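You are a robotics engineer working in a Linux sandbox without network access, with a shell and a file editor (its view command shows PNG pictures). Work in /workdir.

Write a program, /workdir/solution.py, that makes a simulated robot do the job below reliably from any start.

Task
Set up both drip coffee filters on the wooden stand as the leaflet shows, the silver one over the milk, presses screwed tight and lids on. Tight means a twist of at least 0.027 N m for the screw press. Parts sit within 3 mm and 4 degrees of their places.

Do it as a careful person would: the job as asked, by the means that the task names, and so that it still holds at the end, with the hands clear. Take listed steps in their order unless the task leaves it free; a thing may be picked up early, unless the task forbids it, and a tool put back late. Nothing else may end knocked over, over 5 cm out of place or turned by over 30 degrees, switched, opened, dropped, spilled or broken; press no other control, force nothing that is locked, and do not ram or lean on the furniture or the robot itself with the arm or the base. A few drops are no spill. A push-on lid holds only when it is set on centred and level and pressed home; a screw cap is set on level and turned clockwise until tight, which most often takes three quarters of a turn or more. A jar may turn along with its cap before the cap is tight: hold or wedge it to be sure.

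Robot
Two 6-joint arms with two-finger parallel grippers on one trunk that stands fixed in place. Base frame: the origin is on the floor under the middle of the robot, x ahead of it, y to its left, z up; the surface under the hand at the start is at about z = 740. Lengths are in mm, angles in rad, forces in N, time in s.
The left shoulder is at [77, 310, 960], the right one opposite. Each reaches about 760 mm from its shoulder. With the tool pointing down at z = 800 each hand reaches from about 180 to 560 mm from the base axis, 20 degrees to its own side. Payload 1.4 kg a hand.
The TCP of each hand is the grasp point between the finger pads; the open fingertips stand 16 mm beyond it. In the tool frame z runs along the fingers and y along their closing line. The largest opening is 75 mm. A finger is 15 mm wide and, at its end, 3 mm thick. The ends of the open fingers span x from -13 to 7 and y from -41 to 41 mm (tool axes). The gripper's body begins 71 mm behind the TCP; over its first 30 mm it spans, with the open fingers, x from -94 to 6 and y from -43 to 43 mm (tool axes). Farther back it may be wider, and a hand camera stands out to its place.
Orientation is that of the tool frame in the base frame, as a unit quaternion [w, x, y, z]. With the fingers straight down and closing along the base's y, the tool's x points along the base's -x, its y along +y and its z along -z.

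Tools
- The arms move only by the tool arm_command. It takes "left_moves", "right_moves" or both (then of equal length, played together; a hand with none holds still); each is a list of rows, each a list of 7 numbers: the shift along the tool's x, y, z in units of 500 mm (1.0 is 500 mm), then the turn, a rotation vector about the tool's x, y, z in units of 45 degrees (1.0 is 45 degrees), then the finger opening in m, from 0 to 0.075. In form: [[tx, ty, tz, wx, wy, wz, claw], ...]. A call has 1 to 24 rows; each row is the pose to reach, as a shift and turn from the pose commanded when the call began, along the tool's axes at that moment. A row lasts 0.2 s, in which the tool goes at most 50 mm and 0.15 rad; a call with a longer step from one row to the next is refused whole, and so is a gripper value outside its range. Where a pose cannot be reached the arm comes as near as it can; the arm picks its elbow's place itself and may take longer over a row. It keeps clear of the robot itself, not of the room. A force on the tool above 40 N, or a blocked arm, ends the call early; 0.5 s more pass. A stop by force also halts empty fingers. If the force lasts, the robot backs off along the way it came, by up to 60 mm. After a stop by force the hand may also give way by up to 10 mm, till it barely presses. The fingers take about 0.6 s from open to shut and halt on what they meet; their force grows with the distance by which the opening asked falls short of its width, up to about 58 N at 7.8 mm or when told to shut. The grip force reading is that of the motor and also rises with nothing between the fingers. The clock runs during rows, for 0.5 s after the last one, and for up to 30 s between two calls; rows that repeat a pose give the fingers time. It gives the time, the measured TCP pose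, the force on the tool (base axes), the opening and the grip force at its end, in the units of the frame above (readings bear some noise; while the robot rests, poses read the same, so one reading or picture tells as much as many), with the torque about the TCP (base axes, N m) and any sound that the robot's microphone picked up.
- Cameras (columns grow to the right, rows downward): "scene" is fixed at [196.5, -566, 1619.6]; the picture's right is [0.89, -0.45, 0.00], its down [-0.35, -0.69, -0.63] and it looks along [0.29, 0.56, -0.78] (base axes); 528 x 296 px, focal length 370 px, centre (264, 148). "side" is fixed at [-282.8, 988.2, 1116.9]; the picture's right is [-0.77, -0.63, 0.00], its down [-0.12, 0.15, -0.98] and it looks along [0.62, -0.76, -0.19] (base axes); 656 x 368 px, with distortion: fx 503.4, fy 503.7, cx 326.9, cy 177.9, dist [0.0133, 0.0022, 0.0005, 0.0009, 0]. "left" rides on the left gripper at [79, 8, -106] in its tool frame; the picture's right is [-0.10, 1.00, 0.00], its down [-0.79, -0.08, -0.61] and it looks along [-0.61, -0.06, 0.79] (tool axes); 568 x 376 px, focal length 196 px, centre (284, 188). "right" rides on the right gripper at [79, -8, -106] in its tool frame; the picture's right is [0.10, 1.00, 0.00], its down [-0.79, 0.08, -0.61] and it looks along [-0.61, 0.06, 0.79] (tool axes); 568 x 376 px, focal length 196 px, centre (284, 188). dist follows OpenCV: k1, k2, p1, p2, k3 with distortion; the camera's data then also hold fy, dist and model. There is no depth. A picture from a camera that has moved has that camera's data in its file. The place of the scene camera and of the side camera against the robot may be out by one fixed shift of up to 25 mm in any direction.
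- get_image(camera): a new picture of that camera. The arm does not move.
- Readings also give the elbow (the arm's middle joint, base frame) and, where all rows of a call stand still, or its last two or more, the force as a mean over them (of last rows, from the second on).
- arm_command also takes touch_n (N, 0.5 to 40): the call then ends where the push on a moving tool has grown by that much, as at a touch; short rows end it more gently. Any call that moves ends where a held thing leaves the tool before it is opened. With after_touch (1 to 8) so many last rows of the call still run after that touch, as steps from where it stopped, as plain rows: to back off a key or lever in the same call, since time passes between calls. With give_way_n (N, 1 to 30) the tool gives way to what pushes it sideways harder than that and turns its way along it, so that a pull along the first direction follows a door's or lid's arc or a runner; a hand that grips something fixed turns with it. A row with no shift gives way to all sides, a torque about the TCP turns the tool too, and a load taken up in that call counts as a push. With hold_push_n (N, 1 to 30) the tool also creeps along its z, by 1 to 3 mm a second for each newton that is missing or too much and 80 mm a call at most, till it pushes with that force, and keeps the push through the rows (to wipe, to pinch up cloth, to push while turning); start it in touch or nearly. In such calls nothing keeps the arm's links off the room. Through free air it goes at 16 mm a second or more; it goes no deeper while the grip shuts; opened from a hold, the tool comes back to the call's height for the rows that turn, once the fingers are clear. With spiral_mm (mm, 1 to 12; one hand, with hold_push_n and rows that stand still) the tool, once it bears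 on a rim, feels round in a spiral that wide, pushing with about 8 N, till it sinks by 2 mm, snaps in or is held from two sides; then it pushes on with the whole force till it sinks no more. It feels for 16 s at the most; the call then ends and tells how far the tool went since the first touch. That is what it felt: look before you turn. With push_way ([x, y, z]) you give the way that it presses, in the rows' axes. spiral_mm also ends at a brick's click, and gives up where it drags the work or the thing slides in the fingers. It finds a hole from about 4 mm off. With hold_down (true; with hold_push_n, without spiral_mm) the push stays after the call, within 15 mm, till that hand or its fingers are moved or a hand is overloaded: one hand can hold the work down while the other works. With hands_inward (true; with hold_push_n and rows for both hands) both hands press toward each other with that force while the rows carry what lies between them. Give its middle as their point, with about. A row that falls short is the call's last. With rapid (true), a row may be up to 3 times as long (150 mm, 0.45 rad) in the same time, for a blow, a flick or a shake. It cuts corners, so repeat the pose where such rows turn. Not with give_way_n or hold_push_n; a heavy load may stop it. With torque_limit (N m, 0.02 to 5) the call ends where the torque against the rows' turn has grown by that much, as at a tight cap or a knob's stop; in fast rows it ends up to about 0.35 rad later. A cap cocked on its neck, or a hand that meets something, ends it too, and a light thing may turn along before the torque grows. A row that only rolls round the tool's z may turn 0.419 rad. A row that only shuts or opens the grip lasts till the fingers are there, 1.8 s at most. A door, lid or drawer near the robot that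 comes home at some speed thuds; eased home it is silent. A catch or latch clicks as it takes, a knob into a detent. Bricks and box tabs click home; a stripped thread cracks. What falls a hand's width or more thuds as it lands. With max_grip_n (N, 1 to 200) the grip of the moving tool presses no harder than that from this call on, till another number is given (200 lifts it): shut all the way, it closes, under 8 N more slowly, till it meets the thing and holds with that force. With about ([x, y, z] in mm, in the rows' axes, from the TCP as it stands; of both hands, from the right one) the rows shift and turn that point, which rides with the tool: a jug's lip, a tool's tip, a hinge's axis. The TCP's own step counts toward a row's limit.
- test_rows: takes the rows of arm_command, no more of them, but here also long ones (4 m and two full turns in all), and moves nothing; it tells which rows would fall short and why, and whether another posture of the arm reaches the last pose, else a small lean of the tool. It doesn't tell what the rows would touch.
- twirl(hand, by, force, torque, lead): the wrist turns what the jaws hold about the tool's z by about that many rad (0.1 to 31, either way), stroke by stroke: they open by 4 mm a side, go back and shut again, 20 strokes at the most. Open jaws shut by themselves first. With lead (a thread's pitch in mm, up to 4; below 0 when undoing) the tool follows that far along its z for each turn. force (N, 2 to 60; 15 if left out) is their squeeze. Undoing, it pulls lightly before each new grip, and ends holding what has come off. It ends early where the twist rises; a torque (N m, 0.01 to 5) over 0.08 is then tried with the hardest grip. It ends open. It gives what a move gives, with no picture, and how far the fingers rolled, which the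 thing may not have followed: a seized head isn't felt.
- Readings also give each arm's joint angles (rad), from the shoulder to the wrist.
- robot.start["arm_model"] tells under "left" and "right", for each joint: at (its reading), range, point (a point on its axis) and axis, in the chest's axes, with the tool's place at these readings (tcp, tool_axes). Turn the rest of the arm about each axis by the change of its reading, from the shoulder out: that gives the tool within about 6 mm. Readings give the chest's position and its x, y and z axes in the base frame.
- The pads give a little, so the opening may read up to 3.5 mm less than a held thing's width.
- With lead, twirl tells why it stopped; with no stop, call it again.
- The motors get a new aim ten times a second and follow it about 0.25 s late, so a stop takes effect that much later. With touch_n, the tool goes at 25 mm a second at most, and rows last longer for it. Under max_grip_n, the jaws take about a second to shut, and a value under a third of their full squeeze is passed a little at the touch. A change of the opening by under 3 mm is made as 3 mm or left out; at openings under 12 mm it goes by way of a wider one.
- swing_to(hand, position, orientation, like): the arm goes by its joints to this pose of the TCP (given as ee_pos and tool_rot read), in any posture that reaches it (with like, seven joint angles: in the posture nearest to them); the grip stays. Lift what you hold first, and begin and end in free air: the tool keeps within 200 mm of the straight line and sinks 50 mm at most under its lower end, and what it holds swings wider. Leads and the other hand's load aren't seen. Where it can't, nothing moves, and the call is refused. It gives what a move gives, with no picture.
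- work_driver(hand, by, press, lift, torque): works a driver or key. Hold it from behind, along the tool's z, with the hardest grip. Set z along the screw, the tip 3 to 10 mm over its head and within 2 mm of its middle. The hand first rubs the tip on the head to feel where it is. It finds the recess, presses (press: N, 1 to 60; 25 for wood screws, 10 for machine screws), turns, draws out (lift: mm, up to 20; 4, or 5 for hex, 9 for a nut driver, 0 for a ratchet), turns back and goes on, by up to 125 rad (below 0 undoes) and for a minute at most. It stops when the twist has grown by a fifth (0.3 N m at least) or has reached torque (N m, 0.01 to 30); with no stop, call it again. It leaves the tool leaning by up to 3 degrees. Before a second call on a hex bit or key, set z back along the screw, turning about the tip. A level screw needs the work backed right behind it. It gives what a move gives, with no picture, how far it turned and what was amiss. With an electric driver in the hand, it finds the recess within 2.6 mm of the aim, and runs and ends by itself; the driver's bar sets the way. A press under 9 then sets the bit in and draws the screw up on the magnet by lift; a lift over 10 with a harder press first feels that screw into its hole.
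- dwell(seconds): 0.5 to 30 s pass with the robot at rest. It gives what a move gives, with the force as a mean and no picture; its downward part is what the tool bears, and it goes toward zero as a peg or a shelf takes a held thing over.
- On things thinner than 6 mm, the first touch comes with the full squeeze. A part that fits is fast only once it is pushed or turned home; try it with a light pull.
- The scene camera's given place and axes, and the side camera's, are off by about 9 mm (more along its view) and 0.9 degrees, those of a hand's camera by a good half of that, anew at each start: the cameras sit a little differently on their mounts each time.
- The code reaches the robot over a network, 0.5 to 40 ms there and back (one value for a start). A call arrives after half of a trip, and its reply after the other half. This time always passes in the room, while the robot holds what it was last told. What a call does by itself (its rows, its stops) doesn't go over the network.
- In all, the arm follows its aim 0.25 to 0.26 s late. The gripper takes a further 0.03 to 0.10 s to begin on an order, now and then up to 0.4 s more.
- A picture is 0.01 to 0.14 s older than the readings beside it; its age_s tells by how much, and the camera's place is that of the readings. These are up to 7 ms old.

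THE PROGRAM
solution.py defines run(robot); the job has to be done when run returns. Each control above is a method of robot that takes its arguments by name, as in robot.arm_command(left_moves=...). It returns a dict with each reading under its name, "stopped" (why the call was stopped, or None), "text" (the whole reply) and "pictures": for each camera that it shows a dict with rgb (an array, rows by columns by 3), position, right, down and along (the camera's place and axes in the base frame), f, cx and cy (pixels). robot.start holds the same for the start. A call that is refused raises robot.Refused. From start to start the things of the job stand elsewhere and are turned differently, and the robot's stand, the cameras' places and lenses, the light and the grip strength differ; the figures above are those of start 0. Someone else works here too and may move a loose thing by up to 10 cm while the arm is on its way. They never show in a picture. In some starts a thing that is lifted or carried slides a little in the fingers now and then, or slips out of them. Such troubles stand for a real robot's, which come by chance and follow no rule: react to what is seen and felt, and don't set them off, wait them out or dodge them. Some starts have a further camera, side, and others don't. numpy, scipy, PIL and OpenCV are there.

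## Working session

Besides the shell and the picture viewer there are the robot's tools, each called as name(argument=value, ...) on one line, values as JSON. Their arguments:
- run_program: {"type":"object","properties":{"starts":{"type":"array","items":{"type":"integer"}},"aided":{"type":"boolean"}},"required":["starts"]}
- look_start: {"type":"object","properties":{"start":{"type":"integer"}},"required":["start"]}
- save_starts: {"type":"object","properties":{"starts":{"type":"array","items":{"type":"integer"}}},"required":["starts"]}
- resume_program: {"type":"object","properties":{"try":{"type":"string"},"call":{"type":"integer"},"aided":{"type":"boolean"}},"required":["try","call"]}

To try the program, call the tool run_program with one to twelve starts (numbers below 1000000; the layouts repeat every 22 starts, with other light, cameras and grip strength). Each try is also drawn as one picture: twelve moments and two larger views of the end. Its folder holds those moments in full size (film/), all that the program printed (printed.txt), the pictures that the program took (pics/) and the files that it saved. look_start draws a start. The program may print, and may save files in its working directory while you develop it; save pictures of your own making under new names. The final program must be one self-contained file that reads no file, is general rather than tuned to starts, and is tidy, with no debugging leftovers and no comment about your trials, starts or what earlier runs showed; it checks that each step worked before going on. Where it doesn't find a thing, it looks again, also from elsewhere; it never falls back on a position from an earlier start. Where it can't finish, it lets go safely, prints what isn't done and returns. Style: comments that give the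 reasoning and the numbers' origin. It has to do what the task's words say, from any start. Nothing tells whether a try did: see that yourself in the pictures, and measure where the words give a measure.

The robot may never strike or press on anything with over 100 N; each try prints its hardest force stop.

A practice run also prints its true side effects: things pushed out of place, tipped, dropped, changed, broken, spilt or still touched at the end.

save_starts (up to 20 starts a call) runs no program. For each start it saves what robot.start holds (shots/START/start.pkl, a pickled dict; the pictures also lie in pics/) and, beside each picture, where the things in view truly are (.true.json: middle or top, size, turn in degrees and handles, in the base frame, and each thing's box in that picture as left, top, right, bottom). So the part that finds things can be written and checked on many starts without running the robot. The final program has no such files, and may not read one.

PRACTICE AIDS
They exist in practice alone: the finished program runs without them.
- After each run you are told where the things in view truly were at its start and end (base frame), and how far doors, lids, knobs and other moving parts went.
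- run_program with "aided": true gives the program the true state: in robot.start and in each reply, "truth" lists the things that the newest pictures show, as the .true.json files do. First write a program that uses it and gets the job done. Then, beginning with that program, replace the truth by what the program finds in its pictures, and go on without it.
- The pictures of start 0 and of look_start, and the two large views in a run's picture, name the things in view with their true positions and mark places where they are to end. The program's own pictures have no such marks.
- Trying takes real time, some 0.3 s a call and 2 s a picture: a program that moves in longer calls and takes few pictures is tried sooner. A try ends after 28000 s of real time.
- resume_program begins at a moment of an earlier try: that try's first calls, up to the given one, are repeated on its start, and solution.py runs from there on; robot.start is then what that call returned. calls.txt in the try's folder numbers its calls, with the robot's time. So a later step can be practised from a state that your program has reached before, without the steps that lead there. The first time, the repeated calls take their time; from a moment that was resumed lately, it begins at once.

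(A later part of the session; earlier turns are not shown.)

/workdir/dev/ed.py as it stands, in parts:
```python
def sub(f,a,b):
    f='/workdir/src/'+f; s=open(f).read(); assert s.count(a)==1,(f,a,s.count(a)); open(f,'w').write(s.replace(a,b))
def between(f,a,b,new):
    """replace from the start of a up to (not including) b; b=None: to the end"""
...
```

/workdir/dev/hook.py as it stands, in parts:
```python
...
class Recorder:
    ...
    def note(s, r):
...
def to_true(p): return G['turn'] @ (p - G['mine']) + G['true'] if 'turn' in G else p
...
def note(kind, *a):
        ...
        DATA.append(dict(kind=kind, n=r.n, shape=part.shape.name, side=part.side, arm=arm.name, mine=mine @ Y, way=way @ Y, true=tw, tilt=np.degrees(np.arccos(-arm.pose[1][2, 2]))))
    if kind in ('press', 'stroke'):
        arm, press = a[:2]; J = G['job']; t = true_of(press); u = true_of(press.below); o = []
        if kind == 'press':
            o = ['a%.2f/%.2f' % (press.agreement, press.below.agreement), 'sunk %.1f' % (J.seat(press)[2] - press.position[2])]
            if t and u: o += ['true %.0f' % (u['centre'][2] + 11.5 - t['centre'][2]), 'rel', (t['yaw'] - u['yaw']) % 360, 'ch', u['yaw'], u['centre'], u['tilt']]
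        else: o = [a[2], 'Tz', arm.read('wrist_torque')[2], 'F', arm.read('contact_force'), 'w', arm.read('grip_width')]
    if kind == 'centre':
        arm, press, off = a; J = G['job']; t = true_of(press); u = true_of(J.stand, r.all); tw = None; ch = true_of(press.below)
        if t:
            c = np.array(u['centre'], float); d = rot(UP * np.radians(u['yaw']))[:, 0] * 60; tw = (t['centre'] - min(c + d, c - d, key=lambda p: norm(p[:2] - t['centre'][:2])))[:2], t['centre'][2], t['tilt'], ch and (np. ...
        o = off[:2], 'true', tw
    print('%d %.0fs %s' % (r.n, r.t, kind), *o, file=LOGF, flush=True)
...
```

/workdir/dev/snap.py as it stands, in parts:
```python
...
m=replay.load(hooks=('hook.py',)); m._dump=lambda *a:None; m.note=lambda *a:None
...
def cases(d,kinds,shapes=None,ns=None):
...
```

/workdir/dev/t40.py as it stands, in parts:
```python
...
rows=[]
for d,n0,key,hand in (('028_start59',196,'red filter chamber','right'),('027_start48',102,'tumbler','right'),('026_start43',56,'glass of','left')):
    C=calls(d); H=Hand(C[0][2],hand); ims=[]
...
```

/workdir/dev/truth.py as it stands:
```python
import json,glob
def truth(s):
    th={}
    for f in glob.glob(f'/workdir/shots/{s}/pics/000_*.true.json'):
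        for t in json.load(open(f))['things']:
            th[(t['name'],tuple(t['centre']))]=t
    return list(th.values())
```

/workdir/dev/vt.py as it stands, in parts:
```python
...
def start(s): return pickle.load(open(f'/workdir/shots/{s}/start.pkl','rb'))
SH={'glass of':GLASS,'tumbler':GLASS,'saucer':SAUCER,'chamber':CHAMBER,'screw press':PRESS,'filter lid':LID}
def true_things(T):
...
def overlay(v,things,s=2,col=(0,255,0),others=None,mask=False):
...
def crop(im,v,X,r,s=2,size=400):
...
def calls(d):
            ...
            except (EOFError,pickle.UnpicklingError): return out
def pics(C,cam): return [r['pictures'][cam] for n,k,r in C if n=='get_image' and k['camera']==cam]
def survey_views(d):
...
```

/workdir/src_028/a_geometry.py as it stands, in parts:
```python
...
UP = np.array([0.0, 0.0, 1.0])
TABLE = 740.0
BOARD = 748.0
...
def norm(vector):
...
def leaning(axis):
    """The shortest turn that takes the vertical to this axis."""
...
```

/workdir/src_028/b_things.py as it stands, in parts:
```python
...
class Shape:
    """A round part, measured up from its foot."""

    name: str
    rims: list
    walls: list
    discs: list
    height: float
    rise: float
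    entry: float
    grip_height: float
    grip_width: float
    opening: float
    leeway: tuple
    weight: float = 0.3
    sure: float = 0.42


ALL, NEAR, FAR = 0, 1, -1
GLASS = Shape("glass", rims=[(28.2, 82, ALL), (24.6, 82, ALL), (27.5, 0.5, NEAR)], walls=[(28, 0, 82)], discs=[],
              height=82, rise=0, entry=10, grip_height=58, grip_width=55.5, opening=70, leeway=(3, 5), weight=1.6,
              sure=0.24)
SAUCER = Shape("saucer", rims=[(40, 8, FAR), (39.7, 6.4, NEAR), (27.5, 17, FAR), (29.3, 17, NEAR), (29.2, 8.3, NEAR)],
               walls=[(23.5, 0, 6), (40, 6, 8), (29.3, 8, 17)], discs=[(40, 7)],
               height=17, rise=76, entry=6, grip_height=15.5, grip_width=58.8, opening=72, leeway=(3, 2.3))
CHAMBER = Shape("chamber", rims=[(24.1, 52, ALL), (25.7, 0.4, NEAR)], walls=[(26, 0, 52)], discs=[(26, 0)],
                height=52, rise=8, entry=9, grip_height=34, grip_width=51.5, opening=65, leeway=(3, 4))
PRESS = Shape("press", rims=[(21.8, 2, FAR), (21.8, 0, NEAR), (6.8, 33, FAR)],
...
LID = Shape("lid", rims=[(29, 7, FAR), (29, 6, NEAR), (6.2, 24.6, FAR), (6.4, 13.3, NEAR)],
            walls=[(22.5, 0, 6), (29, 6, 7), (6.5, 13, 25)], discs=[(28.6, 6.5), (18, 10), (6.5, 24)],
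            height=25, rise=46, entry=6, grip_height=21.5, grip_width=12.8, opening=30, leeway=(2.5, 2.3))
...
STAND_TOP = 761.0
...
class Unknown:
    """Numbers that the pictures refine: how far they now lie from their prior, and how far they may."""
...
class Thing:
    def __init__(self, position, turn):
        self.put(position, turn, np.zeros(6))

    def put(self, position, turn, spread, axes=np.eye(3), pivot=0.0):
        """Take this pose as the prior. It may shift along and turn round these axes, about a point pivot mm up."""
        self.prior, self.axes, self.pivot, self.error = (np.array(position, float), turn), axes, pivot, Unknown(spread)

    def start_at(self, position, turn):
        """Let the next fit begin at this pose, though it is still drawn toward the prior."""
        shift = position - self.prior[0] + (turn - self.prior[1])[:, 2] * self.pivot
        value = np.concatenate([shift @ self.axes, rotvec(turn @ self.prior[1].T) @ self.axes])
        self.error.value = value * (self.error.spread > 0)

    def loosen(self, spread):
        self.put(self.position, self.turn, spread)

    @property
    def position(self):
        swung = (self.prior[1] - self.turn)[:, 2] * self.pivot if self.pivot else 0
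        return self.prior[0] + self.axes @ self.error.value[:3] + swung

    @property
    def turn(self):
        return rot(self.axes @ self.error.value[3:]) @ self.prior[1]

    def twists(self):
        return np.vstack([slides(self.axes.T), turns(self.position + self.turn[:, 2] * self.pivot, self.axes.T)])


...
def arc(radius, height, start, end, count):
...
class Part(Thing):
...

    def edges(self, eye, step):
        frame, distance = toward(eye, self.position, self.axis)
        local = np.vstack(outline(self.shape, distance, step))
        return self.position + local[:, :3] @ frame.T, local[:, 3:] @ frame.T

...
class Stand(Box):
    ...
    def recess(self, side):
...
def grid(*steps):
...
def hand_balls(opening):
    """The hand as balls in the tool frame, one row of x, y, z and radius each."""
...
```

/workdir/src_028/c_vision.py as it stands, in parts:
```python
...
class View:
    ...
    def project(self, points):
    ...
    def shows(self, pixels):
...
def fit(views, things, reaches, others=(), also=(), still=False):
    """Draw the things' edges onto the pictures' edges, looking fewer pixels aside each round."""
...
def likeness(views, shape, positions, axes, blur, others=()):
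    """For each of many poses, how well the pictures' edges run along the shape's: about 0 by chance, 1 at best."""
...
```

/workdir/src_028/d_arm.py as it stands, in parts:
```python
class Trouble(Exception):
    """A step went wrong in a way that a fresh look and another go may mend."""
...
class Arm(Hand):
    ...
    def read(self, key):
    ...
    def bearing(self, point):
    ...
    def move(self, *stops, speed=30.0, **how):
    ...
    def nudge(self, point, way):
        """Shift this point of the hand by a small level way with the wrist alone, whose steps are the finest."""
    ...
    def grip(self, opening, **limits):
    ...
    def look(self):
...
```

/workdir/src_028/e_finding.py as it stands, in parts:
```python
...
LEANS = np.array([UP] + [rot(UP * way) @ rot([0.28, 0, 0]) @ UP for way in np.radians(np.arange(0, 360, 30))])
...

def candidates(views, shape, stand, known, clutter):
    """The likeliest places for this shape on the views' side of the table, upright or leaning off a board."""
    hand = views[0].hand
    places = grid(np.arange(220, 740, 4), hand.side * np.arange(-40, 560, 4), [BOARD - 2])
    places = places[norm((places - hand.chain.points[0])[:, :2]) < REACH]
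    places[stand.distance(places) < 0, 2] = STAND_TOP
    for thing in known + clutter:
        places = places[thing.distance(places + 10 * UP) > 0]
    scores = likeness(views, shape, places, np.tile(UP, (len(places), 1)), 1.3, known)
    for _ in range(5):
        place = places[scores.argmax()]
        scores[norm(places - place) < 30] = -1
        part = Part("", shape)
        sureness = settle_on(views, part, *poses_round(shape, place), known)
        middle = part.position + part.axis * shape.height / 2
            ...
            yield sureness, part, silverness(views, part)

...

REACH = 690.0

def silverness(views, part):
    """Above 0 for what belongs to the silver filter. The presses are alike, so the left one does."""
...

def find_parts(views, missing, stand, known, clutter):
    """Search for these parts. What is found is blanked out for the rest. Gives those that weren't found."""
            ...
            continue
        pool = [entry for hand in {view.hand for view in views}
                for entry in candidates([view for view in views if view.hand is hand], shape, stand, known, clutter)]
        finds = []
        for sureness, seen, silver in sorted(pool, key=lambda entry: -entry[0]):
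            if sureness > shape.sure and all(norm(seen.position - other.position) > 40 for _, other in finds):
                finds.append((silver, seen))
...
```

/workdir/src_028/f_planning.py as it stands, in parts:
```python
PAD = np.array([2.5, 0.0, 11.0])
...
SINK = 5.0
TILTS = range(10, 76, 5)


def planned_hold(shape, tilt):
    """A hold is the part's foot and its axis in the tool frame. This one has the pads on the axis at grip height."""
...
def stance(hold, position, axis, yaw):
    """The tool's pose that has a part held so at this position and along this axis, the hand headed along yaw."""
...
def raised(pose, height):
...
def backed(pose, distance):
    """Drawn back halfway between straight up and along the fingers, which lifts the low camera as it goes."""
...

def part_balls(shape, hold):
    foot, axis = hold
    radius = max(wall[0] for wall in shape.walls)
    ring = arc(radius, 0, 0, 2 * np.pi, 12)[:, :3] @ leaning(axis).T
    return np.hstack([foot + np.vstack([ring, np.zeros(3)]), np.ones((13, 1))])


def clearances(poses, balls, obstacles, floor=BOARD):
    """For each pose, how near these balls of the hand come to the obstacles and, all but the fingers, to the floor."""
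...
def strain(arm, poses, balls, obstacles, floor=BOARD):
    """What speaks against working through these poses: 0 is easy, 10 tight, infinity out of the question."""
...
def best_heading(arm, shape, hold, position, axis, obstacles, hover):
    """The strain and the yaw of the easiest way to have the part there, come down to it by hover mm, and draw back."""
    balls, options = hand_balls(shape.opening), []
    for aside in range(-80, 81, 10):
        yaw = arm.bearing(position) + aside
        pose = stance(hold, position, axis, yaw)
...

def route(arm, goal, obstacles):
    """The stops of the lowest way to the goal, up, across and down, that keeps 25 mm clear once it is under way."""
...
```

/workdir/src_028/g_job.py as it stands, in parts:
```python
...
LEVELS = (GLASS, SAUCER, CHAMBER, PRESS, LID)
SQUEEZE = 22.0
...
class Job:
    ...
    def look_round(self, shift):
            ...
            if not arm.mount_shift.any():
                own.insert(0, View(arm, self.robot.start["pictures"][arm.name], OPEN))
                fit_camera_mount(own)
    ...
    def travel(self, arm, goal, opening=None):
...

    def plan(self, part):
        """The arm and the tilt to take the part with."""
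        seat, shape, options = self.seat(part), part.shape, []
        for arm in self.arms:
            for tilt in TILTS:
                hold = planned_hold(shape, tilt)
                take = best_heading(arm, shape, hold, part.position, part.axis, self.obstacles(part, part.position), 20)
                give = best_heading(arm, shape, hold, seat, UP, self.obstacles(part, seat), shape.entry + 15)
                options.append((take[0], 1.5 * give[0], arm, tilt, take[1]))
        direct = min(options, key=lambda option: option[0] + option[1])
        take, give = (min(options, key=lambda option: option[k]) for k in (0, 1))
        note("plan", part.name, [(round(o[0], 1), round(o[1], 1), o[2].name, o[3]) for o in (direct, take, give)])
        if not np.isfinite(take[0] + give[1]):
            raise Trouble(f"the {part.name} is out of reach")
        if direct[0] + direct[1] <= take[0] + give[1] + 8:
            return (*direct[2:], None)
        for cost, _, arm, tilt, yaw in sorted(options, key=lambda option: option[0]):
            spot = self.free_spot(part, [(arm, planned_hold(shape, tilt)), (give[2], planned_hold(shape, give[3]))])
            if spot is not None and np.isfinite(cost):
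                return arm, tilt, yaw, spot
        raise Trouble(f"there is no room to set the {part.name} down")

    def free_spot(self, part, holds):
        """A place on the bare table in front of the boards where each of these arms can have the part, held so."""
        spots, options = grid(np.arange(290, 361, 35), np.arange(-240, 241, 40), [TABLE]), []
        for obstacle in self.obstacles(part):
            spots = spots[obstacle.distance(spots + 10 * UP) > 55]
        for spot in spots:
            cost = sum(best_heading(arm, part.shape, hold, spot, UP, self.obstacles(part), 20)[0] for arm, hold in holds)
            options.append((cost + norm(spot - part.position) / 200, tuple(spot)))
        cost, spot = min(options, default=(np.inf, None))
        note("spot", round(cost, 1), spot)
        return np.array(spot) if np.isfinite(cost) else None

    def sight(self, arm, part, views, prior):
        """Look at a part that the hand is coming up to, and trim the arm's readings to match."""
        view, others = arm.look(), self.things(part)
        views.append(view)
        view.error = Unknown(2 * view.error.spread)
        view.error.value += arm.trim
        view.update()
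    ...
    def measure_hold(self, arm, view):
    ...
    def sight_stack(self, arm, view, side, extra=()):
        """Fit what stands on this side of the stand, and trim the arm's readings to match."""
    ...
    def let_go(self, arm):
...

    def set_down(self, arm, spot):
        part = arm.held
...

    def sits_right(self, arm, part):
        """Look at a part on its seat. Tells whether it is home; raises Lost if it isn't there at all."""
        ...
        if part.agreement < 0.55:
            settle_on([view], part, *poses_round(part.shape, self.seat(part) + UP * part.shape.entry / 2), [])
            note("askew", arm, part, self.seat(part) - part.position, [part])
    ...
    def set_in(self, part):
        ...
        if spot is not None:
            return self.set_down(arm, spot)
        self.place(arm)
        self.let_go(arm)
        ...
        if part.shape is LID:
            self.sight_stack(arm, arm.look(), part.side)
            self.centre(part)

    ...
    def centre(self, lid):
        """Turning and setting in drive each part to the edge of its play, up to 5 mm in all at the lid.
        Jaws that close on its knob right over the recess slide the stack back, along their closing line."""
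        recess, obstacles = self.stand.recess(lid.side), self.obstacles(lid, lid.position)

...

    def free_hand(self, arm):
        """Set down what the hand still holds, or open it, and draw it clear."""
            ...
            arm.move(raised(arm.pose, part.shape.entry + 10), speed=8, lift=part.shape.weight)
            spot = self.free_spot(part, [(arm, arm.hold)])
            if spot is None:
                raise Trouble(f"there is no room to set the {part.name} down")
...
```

View /workdir/pics/a.png

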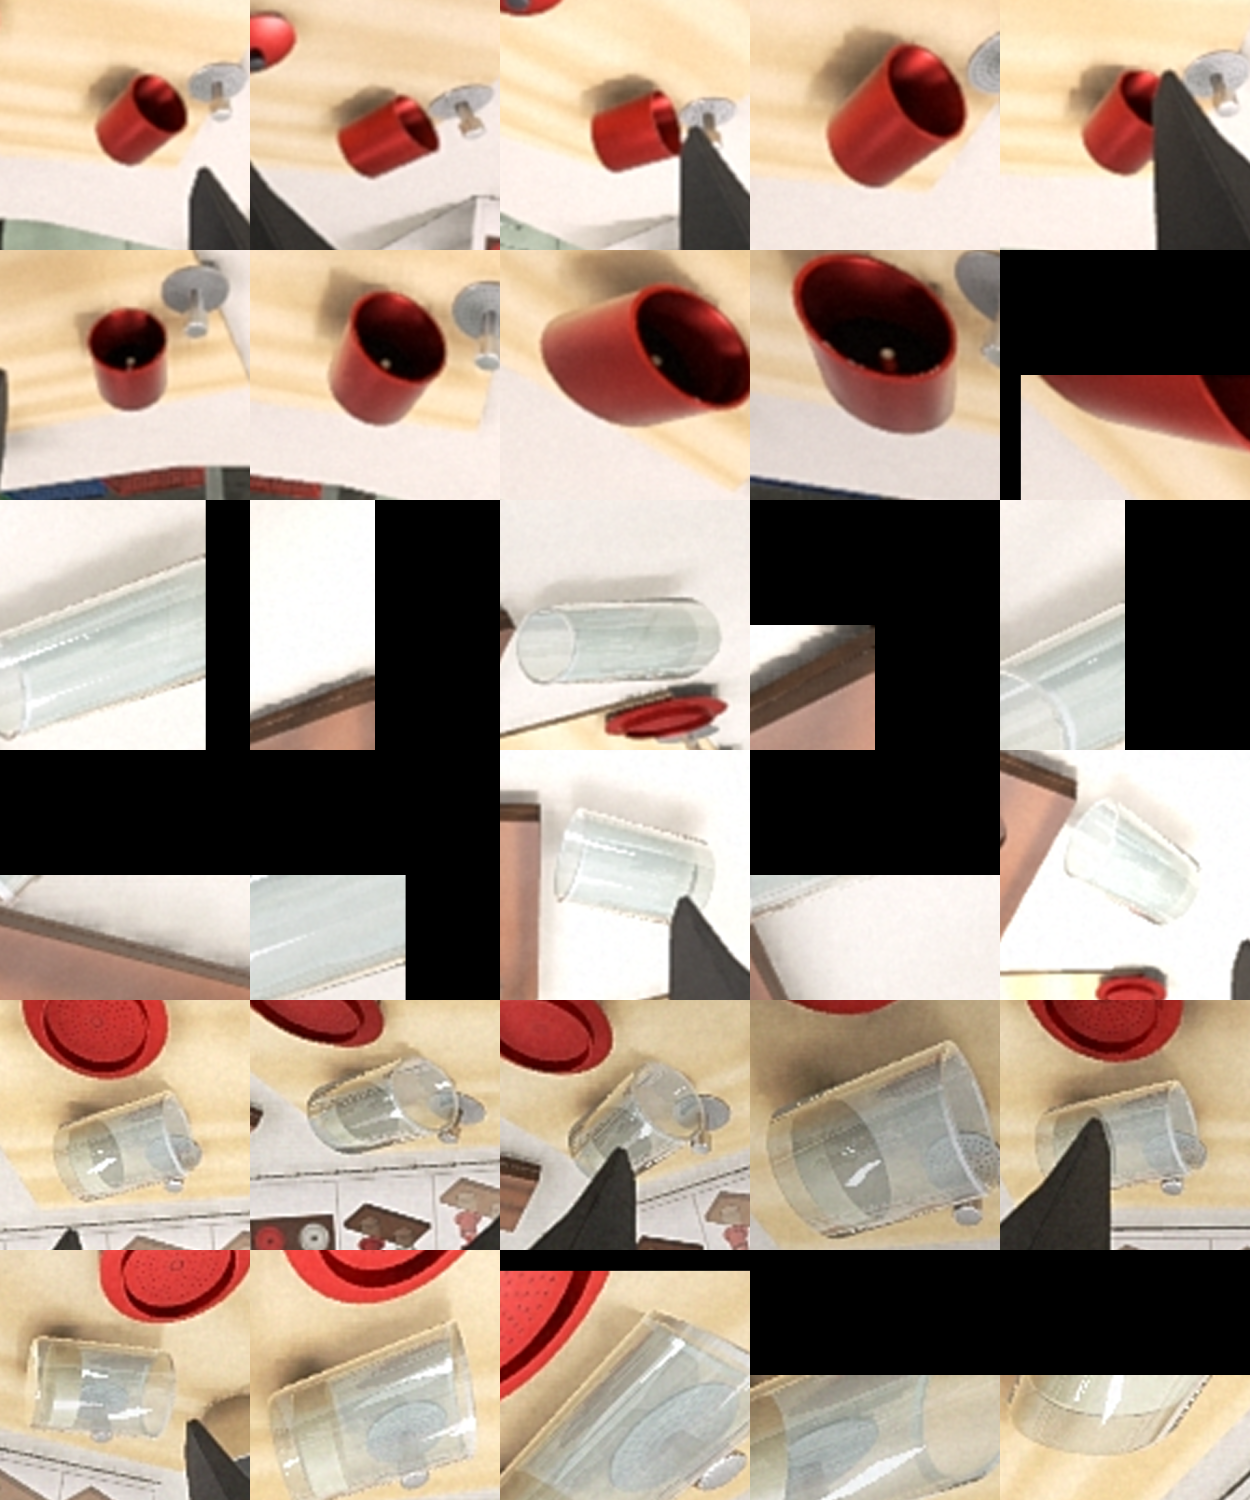

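```bash
cd /workdir; cat dev/t30.py; grep -n "\.put(\|axes" src/*.py | grep -v "^src/a_" | cut -c1-170
```

```text
"""dry planning on true layouts (nominal arms): plan of each step, stroke width"""
import sys,pickle; sys.path.insert(0,'/workdir/dev')
import replay,numpy as np,glob,json
from truth import truth
m=replay.load(hooks=('hook.py',)); m._dump=lambda *a:None; m.note=lambda *a:None
def build(s):
    class R: start=pickle.load(open(f'/workdir/shots/{s}/start.pkl','rb'))
    J=m.Job(R()); T=truth(s); T=list(T.values()) if isinstance(T,dict) else T
    st=[t for t in T if 'stand' in t['name']][0]; y=np.radians(st['yaw']); y+=np.pi*(np.sin(y)<0)
    J.stand=m.Stand(st['centre'][:2],y)
    for t in T:
        if 'trug' in t['name']: J.clutter=[m.Box(t['centre'][:2],np.radians(t['yaw']),m.TRUG_HALF+a,b) for a,b in ((8,825),(-20,860))]
    for p in J.parts:
        c=[t for t in T if m.KEY[p.shape.name][p.side<0] in t['name'] and (p.shape is not m.PRESS or t['centre'][1]*p.side>0)]
        if not c: return None
        p.put([*c[0]['centre'][:2],748],np.eye(3),np.zeros(6))
    return J
if __name__=='__main__':
  for s in map(int,sys.argv[1:]):
    J=build(s); o=[]
    if J is None: print(s,'incomplete'); continue
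    try:
      while J.to_do():
        p=J.to_do()[0]
        if p.seated:
            opt=[(*m.widest_stroke(a,t,p.position,J.obstacles(p,p.position)),t,a) for a in J.arms for t in range(10,51,5)]
            b=max(opt,key=lambda o:min(o[0],150)/(1+(o[2]/42)**4)); o.append('S%d/%d'%(b[0],b[2])); p.tight=True; continue
        a,t,y,spot=J.plan(p); o.append(p.shape.name[0]+a.name[0]+str(t)+('>' if spot is not None else ''))
        p.put(J.seat(p) if spot is None else spot,np.eye(3),np.zeros(6)); p.seated=spot is None
        if len(o)>30: break
    except m.Trouble as e: o.append(str(e))
    print(s,*o,flush=True)
src/b_things.py:55:        self.put(position, turn, np.zeros(6))
src/b_things.py:57:    def put(self, position, turn, spread, axes=np.eye(3), pivot=0.0):
src/b_things.py:58:        """Take this pose as the prior. It may shift along and turn round these axes, about a point pivot mm up."""
src/b_things.py:59:        self.prior, self.axes, self.pivot, self.error = (np.array(position, float), turn), axes, pivot, Unknown(spread)
src/b_things.py:64:        value = np.concatenate([shift @ self.axes, rotvec(turn @ self.prior[1].T) @ self.axes])
src/b_things.py:68:        self.put(self.position, self.turn, spread)
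src/b_things.py:73:        return self.prior[0] + self.axes @ self.error.value[:3] + swung
src/b_things.py:77:        return rot(self.axes @ self.error.value[3:]) @ self.prior[1]
src/b_things.py:80:        return np.vstack([slides(self.axes.T), turns(self.position + self.turn[:, 2] * self.pivot, self.axes.T)])
src/c_vision.py:22:        position, tool, points, axes = self.chain.forward(q + self.error.value[:6])
src/c_vision.py:23:        return turn @ position + shift, turn @ tool, points @ turn.T + shift, axes @ turn.T
src/c_vision.py:35:    axes = np.array([picture["right"], picture["down"], picture["along"]], float)
src/c_vision.py:36:    return np.array(picture["position"], float), nearest_rotation(axes.T)
src/c_vision.py:61:        self.position, self.tool, points, axes = self.hand.forward(self.q + self.error.value)
src/c_vision.py:63:        self.joint_twists = turns(points, axes)
src/c_vision.py:133:    """The points of the thing's edges that the view can show, in the thing's own axes, their pixels and normals."""
src/c_vision.py:202:def likeness(views, shape, positions, axes, blur, others=()):
src/c_vision.py:206:        frames, distances = toward(view.eye, positions, axes)
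src/d_arm.py:84:            origin, axes = self.chain.forward(self.command)[:2]
src/d_arm.py:86:            rows = [[*((p - origin) @ axes / 500).tolist(), *(rotvec(axes.T @ r) / (np.pi / 4)).tolist(),
src/d_arm.py:106:        position, _, points, axes = self.forward(q)
src/d_arm.py:107:        torque = np.cross(axes, position - points)[:, 2] * lift
src/d_arm.py:136:        points, axes = self.forward(q)[2:]
src/d_arm.py:138:        step[3:5] = np.linalg.solve(np.cross(axes, point - points)[3:5, :2].T, way[:2])
src/e_finding.py:50:def settle_on(views, part, positions, axes, others):
src/e_finding.py:52:    best = likeness(views, part.shape, positions, axes, 1.2, others).argmax()
src/e_finding.py:53:    part.put(positions[best], leaning(axes[best]), [5, 5, 3, 0.1, 0.1, 0])
src/e_finding.py:79:    """The feet and axes of a part that stands or leans near this place."""
src/e_finding.py:81:    axes = np.repeat(LEANS, len(near), 0)
src/e_finding.py:82:    return place + np.tile(near, (len(LEANS), 1)) - (axes - UP) * [1, 1, 0] * shape.height / 2, axes
src/e_finding.py:152:            part.put(seen.position, seen.turn, [5, 5, 3, 0.1, 0.1, 0])
src/f_planning.py:17:    """A held part's own axes in the tool frame: ahead, along the jaws' closing line, and up its axis."""
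src/g_job.py:86:            stand.put(stand.position, rot(UP * np.pi) @ stand.turn, [20, 20, 0, 0, 0, 0.1])
src/g_job.py:90:                part.put(self.seat(part), np.eye(3), np.zeros(6))
src/g_job.py:115:                part.put([*part.position[:2], BOARD], np.eye(3), [5, 5, 0.5, 0.002, 0.002, 0])
src/g_job.py:175:        part.put(*prior, [2, 2, 1.5, 0.03, 0.03, 0])
src/g_job.py:228:            part.put(*prior, HOLD * (3 if finds else 1), prior[1], part.shape.grip_height)
src/g_job.py:234:                feet, axes = np.array([(PAD + turn @ (foot - PAD - axis * slide) + [ahead, 0, 0], turn @ axis)
src/g_job.py:235:                                       for swing, slide, ahead in moves for turn in [rot([0, swing, 0])]]).swapaxes(0, 1)
src/g_job.py:236:                best = likeness([view], part.shape, view.position + feet @ view.tool.T, axes @ view.tool.T, 1.2).argmax()
src/g_job.py:237:                part.start_at(*in_view(feet[best], axes[best]))
src/g_job.py:243:        part.put(position, turn, np.zeros(6))
src/g_job.py:278:        part.put(view.position + view.tool @ arm.hold[0], leaning(view.tool @ arm.hold[1]), np.zeros(6))
src/g_job.py:327:        part.put(spot, np.eye(3), np.zeros(6))
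src/g_job.py:333:        part.put(self.seat(part), np.eye(3), [2, 2, 3, 0.08, 0.08, 0])
src/g_job.py:340:            part.put([*part.position[:2], self.seat(part)[2]], np.eye(3), np.zeros(6))
src/g_job.py:364:                    part.put(seat, np.eye(3), np.zeros(6))
src/g_job.py:366:            part.put(*found, np.zeros(6))
src/g_job.py:400:        press.put([*press.below.position[:2], height], np.eye(3), [0, 0, 1.5, 0, 0, 0])
src/g_job.py:403:        press.put([*press.below.position[:2], height], np.eye(3), [0.3, 0.3, 1.5, 0, 0, 0])
src/g_job.py:407:            press.put([*press.below.position[:2], height], np.eye(3), np.zeros(6))
```

```bash
cd /workdir; python dev/ends.py 028; grep -h " centre \| jaws " runs/028_start53/log.txt runs/028_start58/log.txt | cut -c1-150
```

```text
028_start50 1 [1. 0.] [-0.  0.] [-1.  0.] [-1.  0.] [-1.  1.] max 1.5
028_start50 -1 [ 0. -0.] [1. 1.] [ 0. -0.] [ 0. -0.] [-1. -0.] max 1.4
028_start51 1 [1.  0.5] [-1.  -0.5] [-1.  -0.5] [-1.  -0.5] [-1.  -0.5] max 1.1
028_start51 -1 [1.  0.5] [-1.  -0.5] [-0.  -0.5] [-0.  -0.5] [-1.  -1.5] max 1.8
028_start52 1 [ 1. -1.] [1. 1.] [0. 0.] [0. 0.] [-1.  1.] max 1.5
028_start52 -1 [-0. -0.] [-1.  1.] [-1.  1.] [-1.  1.] [-2.  2.] max 2.9
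028_start53 1 [1.7 0.5] [1.7 0.5] [ 0.7 -0.5] [ 0.7 -0.5] [-0.3 -0.5] max 1.8
028_start53 -1 [-0.7  0.5] [-1.7 -0.5] [-2.7 -1.5] [-2.7 -1.5] [-1.7 -0.5] max 3.1
028_start54 1 [-0.4 -0.9] [-0.4  0.1] [-1.4  0.1] [-1.4  0.1] [-2.4  0.1] max 2.4
028_start54 -1 [ 0.4 -1.1] [-1.6 -1.1] [ 0.4 -1.1] [ 0.4 -1.1] [-0.6 -1.1] max 1.9
028_start55 1 [-0.6  0.5] [-0.6 -0.5] [-0.6 -2.5] [-0.6 -2.5] [-1.6 -1.5] max 2.6
028_start55 -1 [ 1.6 -0.5] [-0.4 -0.5] [ 0.6 -0.5] [ 0.6 -0.5] [-0.4 -0.5] max 1.7
028_start56 1 [-1.2 -0.4] [-2.2 -1.4] [-1.2 -1.4] [-1.2 -1.4] [-2.2 -0.4] max 2.6
028_start56 -1 [-0.8 -0.6] [0.2 0.4] [-0.8 -0.6] [-0.8 -0.6] [-0.8 -0.6] max 1.0
028_start57 1 [1.1 0.6] [ 0.1 -1.4] [ 0.1 -0.4] [ 0.1 -0.4] [-0.9 -0.4] max 1.4
028_start57 -1 [-1.1  0.4] [-2.1 -0.6] [-1.1 -0.6] [-1.1 -0.6] [-0.1 -0.6] max 2.2
028_start58 1 [-0.5  0.5] [-1.5  2.5] [-0.5  1.5] [-0.5  1.5] [0.5 1.5] max 2.9
028_start58 -1 [-2.5  0.5] [-2.5  0.5] [-3.5 -0.5] [-3.5 -0.5] [-3.5 -0.5] max 3.5
028_start59 1 [ 1.5 -0. ] [1.5 1. ] [nan nan] [nan nan] [nan nan] max 1.8
028_start59 -1 [-0.5  1. ] [-0.5  0. ] [nan nan] [nan nan] [nan nan] max 1.1
717 1104s centre [0.3 0.3] true (array([-1.7, -0.5]), 894.0, 0, (array([-1., -1.]), 0))
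742 1137s centre [ 2.5 -1.6] true (array([ 1.7, -1.5]), 894.0, 0, (array([0., 1.]), 0))
745 1146s centre [ 2.3 -0.2] true (array([ 1.7, -1.5]), 894.0, 0, (array([0., 1.]), 0))
747 1148s jaws 2.1 -0.2 [-0.9  0.5  0. ] 2.0
753 1156s centre [1.1 0.6] true (array([-0.3, -0.5]), 894.0, 0, (array([1., 0.]), 0))
675 1084s centre [-1.1  2. ] true (array([-4.5,  1.5]), 894.0, 0, (array([1., 0.]), 0))
677 1086s centre [-1.8  1.8] true (array([-4.5,  1.5]), 894.0, 0, (array([1., 0.]), 0))
679 1089s jaws -2.5 -1.2 [-0.5  0.9  0. ] -0.2
681 1090s jaws -2.5 -0.2 [-0.5  0.9  0. ] -0.4
687 1097s centre [-0.7  0.9] true (array([-3.5, -0.5]), 894.0, 0, (array([0., 0.]), 0))
712 1129s centre [ 3.7 -2.8] true (array([ 2.5, -1.5]), 894.0, 0, (array([-1.,  0.]), 0))
715 1138s centre [ 4.1 -0.1] true (array([ 2.5, -1.5]), 894.0, 0, (array([-1.,  0.]), 0))
717 1141s jaws 3.2 -0.9 [-0.8  0.6  0. ] 0.7
719 1142s jaws 3.2 -1.0 [-0.8  0.6  0. ] 1.2
721 1144s jaws 3.2 -1.0 [-0.8  0.6  0. ] 1.3
723 1145s jaws 3.2 -1.0 [-0.8  0.6  0. ] 1.2
730 1152s centre [3.1 1.3] true (array([-0.5,  0.5]), 894.0, 0, (array([0., 1.]), 0))
733 1161s centre [-0.  -0.5] true (array([-0.5,  0.5]), 894.0, 0, (array([0., 1.]), 0))
735 1164s jaws 0.3 -1.9 [0.9 0.4 0. ] 2.5
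737 1165s jaws 0.3 -0.9 [0.9 0.4 0. ] 2.6
739 1166s jaws 0.3 -0.3 [0.9 0.4 0. ] 3.0
745 1173s centre [ 0.8 -0.1] true (array([0.5, 1.5]), 894.0, 0, (array([-1.,  0.]), 0))
```

```bash
cd /workdir; cat > /tmp/p.py <<'E'
import sys; sys.path.insert(0,'/workdir/dev')
from ed import *
# own axes for every prior
sub('b_things.py','''    def put(self, position, turn, spread, axes=np.eye(3), pivot=0.0):
        """Take this pose as the prior. It may shift along and turn round these axes, about a point pivot mm up."""
        self.prior, self.axes, self.pivot, self.error = (np.array(position, float), turn), axes, pivot, Unknown(spread)
''','''    def put(self, position, turn, spread=np.zeros(6), pivot=0.0):
        """Take this pose as the prior. It may shift along and turn round its own axes, about a point pivot mm up."""
        self.prior, self.axes, self.pivot, self.error = (np.array(position, float), turn), turn, pivot, Unknown(spread)
''')
sub('g_job.py','HOLD * (3 if finds else 1), prior[1], part.shape.grip_height)','HOLD * (3 if finds else 1), part.shape.grip_height)')
sub('b_things.py','''    sure: float = 0.42
''','''    sure: float = 0.42
    may_lie: bool = False

    @property
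    def radius(self):
        return max(wall[0] for wall in self.walls)

    def foot(self, place, axis):
        """Where the foot is when the part stands, leans or lies with its middle over this place."""
        return place - axis * [1, 1, 0] * self.height / 2 + UP * self.radius * (axis[..., 2:] < 0.5)
''')
sub('b_things.py','              sure=0.24)','              sure=0.24, may_lie=True)')
sub('b_things.py','grip_width=51.5, opening=65, leeway=(3, 4))','grip_width=51.5, opening=65, leeway=(3, 4),\n                may_lie=True)')
sub('b_things.py','''    def edges(self, eye, step):
        frame, distance = toward''','''    @property
    def lies(self):
        return self.lean > 60

    @property
    def middle(self):
        return self.position + self.axis * self.shape.height / 2

    def edges(self, eye, step):
        frame, distance = toward''')

between('f_planning.py','def part_balls','def clearances','''def part_balls(shape, hold):
    """A held part as small balls round its foot and round its top."""
    foot, axis = hold
    rings = [arc(shape.radius, 0, 0, 2 * np.pi, 12), arc(shape.walls[-1][0], shape.height, 0, 2 * np.pi, 12)]
    return np.hstack([foot + np.vstack([*rings, np.zeros(6)])[:, :3] @ leaning(axis).T, np.ones((25, 1))])


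''')
between('f_planning.py','    for aside in range(-80, 81, 10):\n        yaw = arm.bearing(position) + aside','def route','''    for yaw in arm.bearing(position) + np.arange(-180, 180, 10):
        pose = stance(hold, position, axis, yaw)
        jaws = pose[1][:, 1]
        aside = abs((np.degrees(np.arctan2(-jaws[0], jaws[1])) - arm.bearing(position) + 180) % 360 - 180)
        tilt = np.degrees(np.arccos(-pose[1][2, 2]))
        if abs(jaws[2]) < 0.4 and aside < 125 and tilt < 85:
            poses = [pose, raised(pose, hover), backed(pose, 35), backed(pose, 75)]
            liking = aside / 30 + max(aside - 80, 0) / 4 + abs(tilt - 28) / 15 + max(tilt - 50, 0) / 5 + 3 * abs(jaws[2])
            options.append((strain(arm, poses, balls, obstacles, min(BOARD, position[2])) + liking, yaw))
    return min(options, default=(np.inf, 0.0))


''')

between('g_job.py','    def plan(self, part):','    def sight(self','''    def plan(self, part):
        """The arm, the tilt and the yaw to take the part with, and where to put it down if not on its seat."""
        seat, shape, options = self.seat(part), part.shape, []
        for arm, tilt in itertools.product(self.arms, ALL_TILTS if part.lies else TILTS):
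            hold = planned_hold(shape, tilt)
            take = best_heading(arm, shape, hold, part.position, part.axis, self.obstacles(part, part.position), 20)
            give = best_heading(arm, shape, hold, seat, UP, self.obstacles(part, seat), shape.entry + 15)
            options.append((take[0], 1.5 * give[0] if tilt in TILTS else np.inf, arm, tilt, take[1]))
        direct = min(options, key=lambda option: option[0] + option[1])
        take, give = (min(options, key=lambda option: option[k]) for k in (0, 1))
        note("plan", part.name, [(round(o[0], 1), round(o[1], 1), o[2].name, o[3]) for o in (direct, take, give)])
        if not np.isfinite(take[0] + give[1]):
            raise Trouble(f"the {part.name} is out of reach")
        if direct[0] + direct[1] <= take[0] + give[1] + 8:
            return (*direct[2:], None)
        # Stand it up where it can be taken anew. If no hold does for that, first lay it so that one does.
        next_holds = [([UP], give[2], give[3])] + [(LYING[::2], arm, -45) for arm in self.arms] * int(part.lies)
        for axes, next_arm, next_tilt in next_holds:
            for cost, _, arm, tilt, yaw in sorted(options, key=lambda option: option[0]):
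                if cost < take[0] + 15 and (axes is not None and axes[0][2] == 0 or abs(tilt) <= TILTS[-1]):
                    holds = [(arm, planned_hold(shape, tilt)), (next_arm, planned_hold(shape, next_tilt))]
                    spot = self.free_spot(part, holds, axes)
                    if spot:
                        return arm, tilt, yaw, spot
        raise Trouble(f"there is no room to set the {part.name} down")

    def free_spot(self, part, holds, axes):
        """A foot and an axis on the bare table in front of the boards where each arm can have the part, held so."""
        places, obstacles, options = grid(np.arange(290, 361, 35), np.arange(-240, 241, 40), [TABLE]), self.obstacles(part), []
        for obstacle in obstacles:
            places = places[obstacle.distance(places + 10 * UP) > 55 + 20 * (axes[0][2] == 0)]
        for place, axis in itertools.product(places, axes):
            foot, cost = part.shape.foot(place, axis), norm(place - part.position) / 200
            for arm, hold in holds:
                cost += best_heading(arm, part.shape, hold, foot, axis, obstacles, 20)[0] if np.isfinite(cost) else 0
            options.append((cost, (foot, axis)))
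        cost, spot = min(options, key=lambda option: option[0], default=(np.inf, None))
        note("spot", round(cost, 1), spot)
        return spot if np.isfinite(cost) else None

''')
between('g_job.py','    def set_down(self','    def sits_right','''    def set_down(self, arm, foot, axis):
        part = arm.held

        def over(height):
            cost, yaw = best_heading(arm, part.shape, arm.hold, foot, axis, self.obstacles(part), 20)
            if not np.isfinite(cost):
                raise Trouble(f"held as it is, the {part.name} can't be set down there")
            return stance(arm.hold, foot + height * UP, axis, yaw)

        self.travel(arm, over(25))
        self.measure_hold(arm, arm.look())
        arm.move(over(-3), speed=6, free=False)
        part.put(foot, leaning(axis))
        self.let_go(arm)

''')
sub('g_job.py','return self.set_down(arm, spot)','return self.set_down(arm, *spot)')
sub('g_job.py','''            spot = self.free_spot(part, [(arm, arm.hold)])
''','''            spot = self.free_spot(part, [(arm, arm.hold)], [UP]) or self.free_spot(part, [(arm, arm.hold)], LYING[::2])
''')
sub('g_job.py','            self.set_down(arm, spot)\n','            self.set_down(arm, *spot)\n')
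sub('f_planning.py','TILTS = range(10, 76, 5)\n','TILTS = range(10, 76, 5)\nALL_TILTS = range(-145, 146, 5)\n')
sub('e_finding.py','''

def settle_on''','''LYING = arc(1, 0, 0, 2 * np.pi, 24)[:, :3]


def settle_on''')
between('g_job.py','        recess, obstacles = self.stand.recess(lid.side)','    def free_hand','''        recess, obstacles, options = self.stand.recess(lid.side), self.obstacles(lid, lid.position), []
        for arm, aside in itertools.product(self.arms, range(-80, 81, 10)):
            poses = [stance(planned_hold(LID, tilt), [*recess[:2], lid.position[2]], UP, arm.bearing(recess) + aside)
                     for tilt in range(15, 51, 5)]
            costs = [strain(arm, [pose, backed(pose, 60)], hand_balls(LID.opening), obstacles)
                     + abs(index - 2) / 3 + abs(aside) / 60 + arm.parked for index, pose in enumerate(poses)]
            options.append((min(costs), arm, poses[np.argmin(costs)]))
        pair = min(itertools.combinations(options, 2),
                   key=lambda pair: pair[0][0] + pair[1][0] + 10 * (pair[0][2][1][:, 1] @ pair[1][2][1][:, 1]) ** 2)
        pair = sorted(pair, key=lambda option: option[1].parked)
        note("pair", [(round(o[0], 1), o[1].name, o[2][1][:, 1], o[2][1][2, 2].round(2)) for o in pair])
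        good = 0
        for cost, arm, pose in (pair * 3)[:5]:
            if good == 2 or not np.isfinite(cost):
                return
            across = pose[1][:, 1]
            self.travel(arm, backed(pose, 60), LID.opening)
            self.sight_stack(arm, arm.look(), lid.side)
            # Only the way across the line of sight is seen to 1 mm. From close by too little of the stand is in
            # view, so there it counts from the lid.
            slide = (recess - lid.position) @ across
            note("centre", arm, lid, lid.position - recess, across)
            good = good + 1 if abs(slide) < 1.0 else 0
            if good:
                continue
            arm.move(backed(pose, 15), pose, speed=10)
            for _ in range(4):
                self.sight_stack(arm, arm.look(), lid.side)
                pad = arm.pose[0] + arm.pose[1] @ PAD
                miss = (lid.position - pad) @ across + slide
                note("jaws", round(slide, 1), round(miss, 1), across, (arm.pose[0] - pose[0])[2].round(1))
                if abs(miss) < 0.7:
                    break
                arm.nudge(pad, across * miss)
            arm.grip(0, max_grip_n=SQUEEZE)
            arm.grip(LID.opening)
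            arm.move(backed(arm.pose, 15), backed(arm.pose, 60), speed=12)

''')
sub('g_job.py','''            self.sight_stack(arm, arm.look(), part.side)
            self.centre(part)''','''            self.centre(part)''')
import re
for f in ('b_things.py','g_job.py'):
    p='/workdir/src/'+f; s=open(p).read(); s=re.sub(r'(\.put\(.*), np\.zeros\(6\)\)',r'\1)',s); open(p,'w').write(s)
p='/workdir/dev/hook.py'; s=open(p).read()
s=s.replace("arm, press, off = a;","arm, press, off, across = a;").replace("o = off[:2], 'true', tw","o = off[:2], 'across %.1f true %.1f' % (off @ across, tw[0] @ across[:2] if tw else np.nan), tw"); open(p,'w').write(s)
E
python /tmp/p.py; sed -i 's/p.put(J.seat(p) if spot is None else spot,/p.put(J.seat(p) if spot is None else spot[0],/' dev/t30.py
(cp -r src /tmp/src_new; rm -r src; cp -r src_028 src; sed 's/spot\[0\]/spot/' dev/t30.py > /tmp/t30.py; time python /tmp/t30.py 0 1 2 3 4 5 6 7 > /tmp/old.txt; rm -r src; mv /tmp/src_new src); time python dev/t30.py 0 1 2 3 4 5 6 7 > /tmp/new.txt; cat /tmp/old.txt; diff /tmp/old.txt /tmp/new.txt
```

```text
0 gr40 gl35 sl40 sr30 cr35 cl35 pr45 S100/30 pl45 S180/10 lr35 ll30
1 gl45 gr40 sr40 sl30 cl35 cr30 pl30 S150/20 pr40 S150/15 ll30 lr30
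2 gl50 gr35 sr45 sl30 cl50 cr50 pl50 S40/40 pr30 S120/25 ll50 lr30
3 gl45 gr55 sr45 sl30 cl35 cr45 pl40 S120/35 pr40 S180/10 ll35 lr30
4 gl40 gr55 sr50 sl40 cl45 cr50 pl45 S80/40 pr30 S120/30 ll45 lr30
5 gl30 gr50 sr30 sl35 cl30 cr30 pl35 S140/25 pr45 S180/10 ll30 lr30
6 gl45 gr30 sr45 sl35 cl30 cr40 pl30 S140/25 pr30 S110/25 ll30 lr30
7 gl45 gr35 sr40 sl30 cl30 cr40 pl30 S120/30 pr30 S180/10 ll30 lr30
real	0m58.510s
user	0m58.276s
sys	0m0.060s

real	1m7.932s
user	1m7.763s
sys	0m0.052s
```

```bash
cd /workdir; cat > /tmp/p.py <<'E'
import sys; sys.path.insert(0,'/workdir/dev')
from ed import *
between('e_finding.py','def candidates','REACH = 690.0','''def candidates(views, shape, stand, known, clutter, lying):
    """The likeliest places for this shape on the views' side of the table: upright or leaning off a board, or lying."""
    hand, step = views[0].hand, 7 if lying else 4
    places = grid(np.arange(220, 740, step), hand.side * np.arange(-40, 560, step), [BOARD - 2])
    places = places[norm((places - hand.chain.points[0])[:, :2]) < REACH]
    places[stand.distance(places) < 0, 2] = STAND_TOP
    for thing in known + clutter:
        places = places[thing.distance(places + 10 * UP) > 0]
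    scores = np.max([likeness(views, shape, shape.foot(places, axis), np.tile(axis, (len(places), 1)), step / 3, known)
                     for axis in (LYING[::2] if lying else [UP])], 0)
    for _ in range(5):
        place = places[scores.argmax()]
        scores[norm(places - place) < 30] = -1
        part = Part("", shape)
        sureness = settle_on(views, part, *poses_round(shape, place, LYING if lying else LEANS), known)
        if norm((part.middle - hand.chain.points[0])[:2]) < REACH and all(
                thing.distance(part.position + part.axis * 10) > 0 for thing in known + clutter):
            yield sureness, part, 0.0 if lying else silverness(views, part)


def poses_round(shape, place, axes):
    """The feet and axes of a part that has one of these axes and its middle near this place."""
    near = place + grid(*[np.linspace(-1, 1, 9) * (6 + shape.height / 8)] * 2, [0])
    near, axes = np.tile(near, (len(axes), 1)), np.repeat(axes, len(near), 0)
    return shape.foot(near, axes), axes


''')
sub('e_finding.py','LYING = arc(1, 0, 0, 2 * np.pi, 24)[:, :3]','LYING = arc(1, 0, 0, 2 * np.pi, 36)[:, :3]')
sub('g_job.py','UP * part.shape.entry / 2), [])','UP * part.shape.entry / 2, LEANS), [])')
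sub('g_job.py','(LYING[::2], arm, -45)','(LYING[::3], arm, -45)')
sub('g_job.py','[(arm, arm.hold)], LYING[::2])','[(arm, arm.hold)], LYING[::3])')
sub('e_finding.py','def find_parts(views, missing, stand, known, clutter):','def find_parts(views, missing, stand, known, clutter):')
sub('e_finding.py','''        pool = [entry for hand in {view.hand for view in views}
                for entry in candidates([view for view in views if view.hand is hand], shape, stand, known, clutter)]
''','''        pool = [entry for hand in {view.hand for view in views} for lying in {False, shape.may_lie}
                for entry in candidates([view for view in views if view.hand is hand], shape, stand, known, clutter, lying)]
''')
sub('e_finding.py','norm(seen.position - other.position) > 40','norm(seen.middle - other.middle) > 40')
E
python /tmp/p.py
cat > dev/t41.py <<'E'
"""lying finder on recorded surveys"""
from snap import *
import time
from vt import overlay,crop
import cv2
ims=[]
for d,n0,key,ai,sh in (('028_start59',196,'red filter chamber',1,'CHAMBER'),('027_start48',102,'tumbler',1,'GLASS'),('026_start43',56,'glass of',0,'GLASS')):
    C=vt.calls(d); shape=getattr(m,sh)
    for name,n,J,arm,part in cases(d,['sight']):
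        if n>n0-25: break
    arm=J.arms[ai]; arm.play*=0
    T=[t for c in C[n0:] for t in c[2].get('truth',[]) if key in t['name'] and 'size' in t][0]
    V=[m.View(arm,r['pictures'][arm.name],75) for n,kw,r in C[n0:n0+52] if n=='get_image' and kw['camera']==arm.name][:10]
    J.stand.loosen([4,4,0,0,0,.02]); m.fit(V,[J.stand],(4,3,2),J.parts,also=V)
    known=[J.stand]+[p for p in J.parts if p.shape is not shape and (p.seated or m.LEVELS.index(p.shape) in (1,2,4))]
    for lying in (False,True):
        t0=time.process_time(); L=sorted(m.candidates(V,shape,J.stand,known,J.clutter,lying),key=lambda e:-e[0])
        print(d,lying,'%.1fs'%(time.process_time()-t0),T['centre'],*['%.2f %s %s'%(s,m.to_true(p.middle).round(),(p.axis*10).round()) for s,p,_ in L[:3]])
    p=L[0][1]; W=sorted(V,key=lambda v:-v.shows(v.project(p.edges(v.eye,8)[0])[0]).mean()+m.norm(v.eye-p.middle)/2000)[:4]
    ims.append(np.hstack([crop(overlay(v,[p],4),v,p.middle,55,4,320) for v in W]))
    q=m.Part('',shape); s=m.settle_on(V,q,*m.poses_round(shape,p.middle-m.UP*shape.radius,-p.axis[None]*[1,1,0]),known); print('  flipped %.2f'%s,q.agreement.round(2),p.agreement.round(2))
cv2.imwrite('/workdir/pics/a.png',np.vstack(ims)[...,::-1])
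E
python dev/t41.py
```

```text
028_start59 False 1.4s [593.0, -247.0, 774.0] 0.23 [ 594. -248.  773.] [-2. -3. 10.] 0.15 [ 720. -423.  771.] [ 3. -0.  9.] 0.14 [431. -95. 785.] [-3. -2. 10.]
028_start59 True 5.1s [593.0, -247.0, 774.0] 0.68 [ 593. -247.  774.] [-9.  4.  0.] 0.16 [ 440. -107.  773.] [ 4. -9. -0.] 0.16 [491.  34. 787.] [-10.  -1.   0.]
  flipped 0.57 0.75 0.79
027_start48 False 1.8s [414.0, -9.0, 768.0] 0.21 [587.  49. 799.] [ 3.  2. 10.] 0.17 [ 682. -414.  784.] [ 3.  0. 10.] 0.12 [ 719. -419.  786.] [-2. -1. 10.]
027_start48 True 7.3s [414.0, -9.0, 768.0] 0.30 [412. -15. 773.] [ 6. -8.  0.] 0.22 [ 701. -402.  776.] [-4.  9.  0.] 0.17 [619. -14. 774.] [ 1. 10. -0.]
  flipped 0.28 0.54 0.52
026_start43 False 2.0s [565.0, 257.0, 776.0] 0.44 [714.  70. 787.] [ 4. -0.  9.] 0.17 [718. 174. 786.] [ 0. -0. 10.] 0.14 [718. 230. 786.] [ 0. -0. 10.]
026_start43 True 8.2s [565.0, 257.0, 776.0] 0.44 [565. 258. 776.] [-3. 10.  0.] 0.24 [713. 154. 774.] [-4.  9.  0.] 0.12 [517.  83. 774.] [ 9.  4. -0.]
  flipped 0.35 0.62 0.68
```

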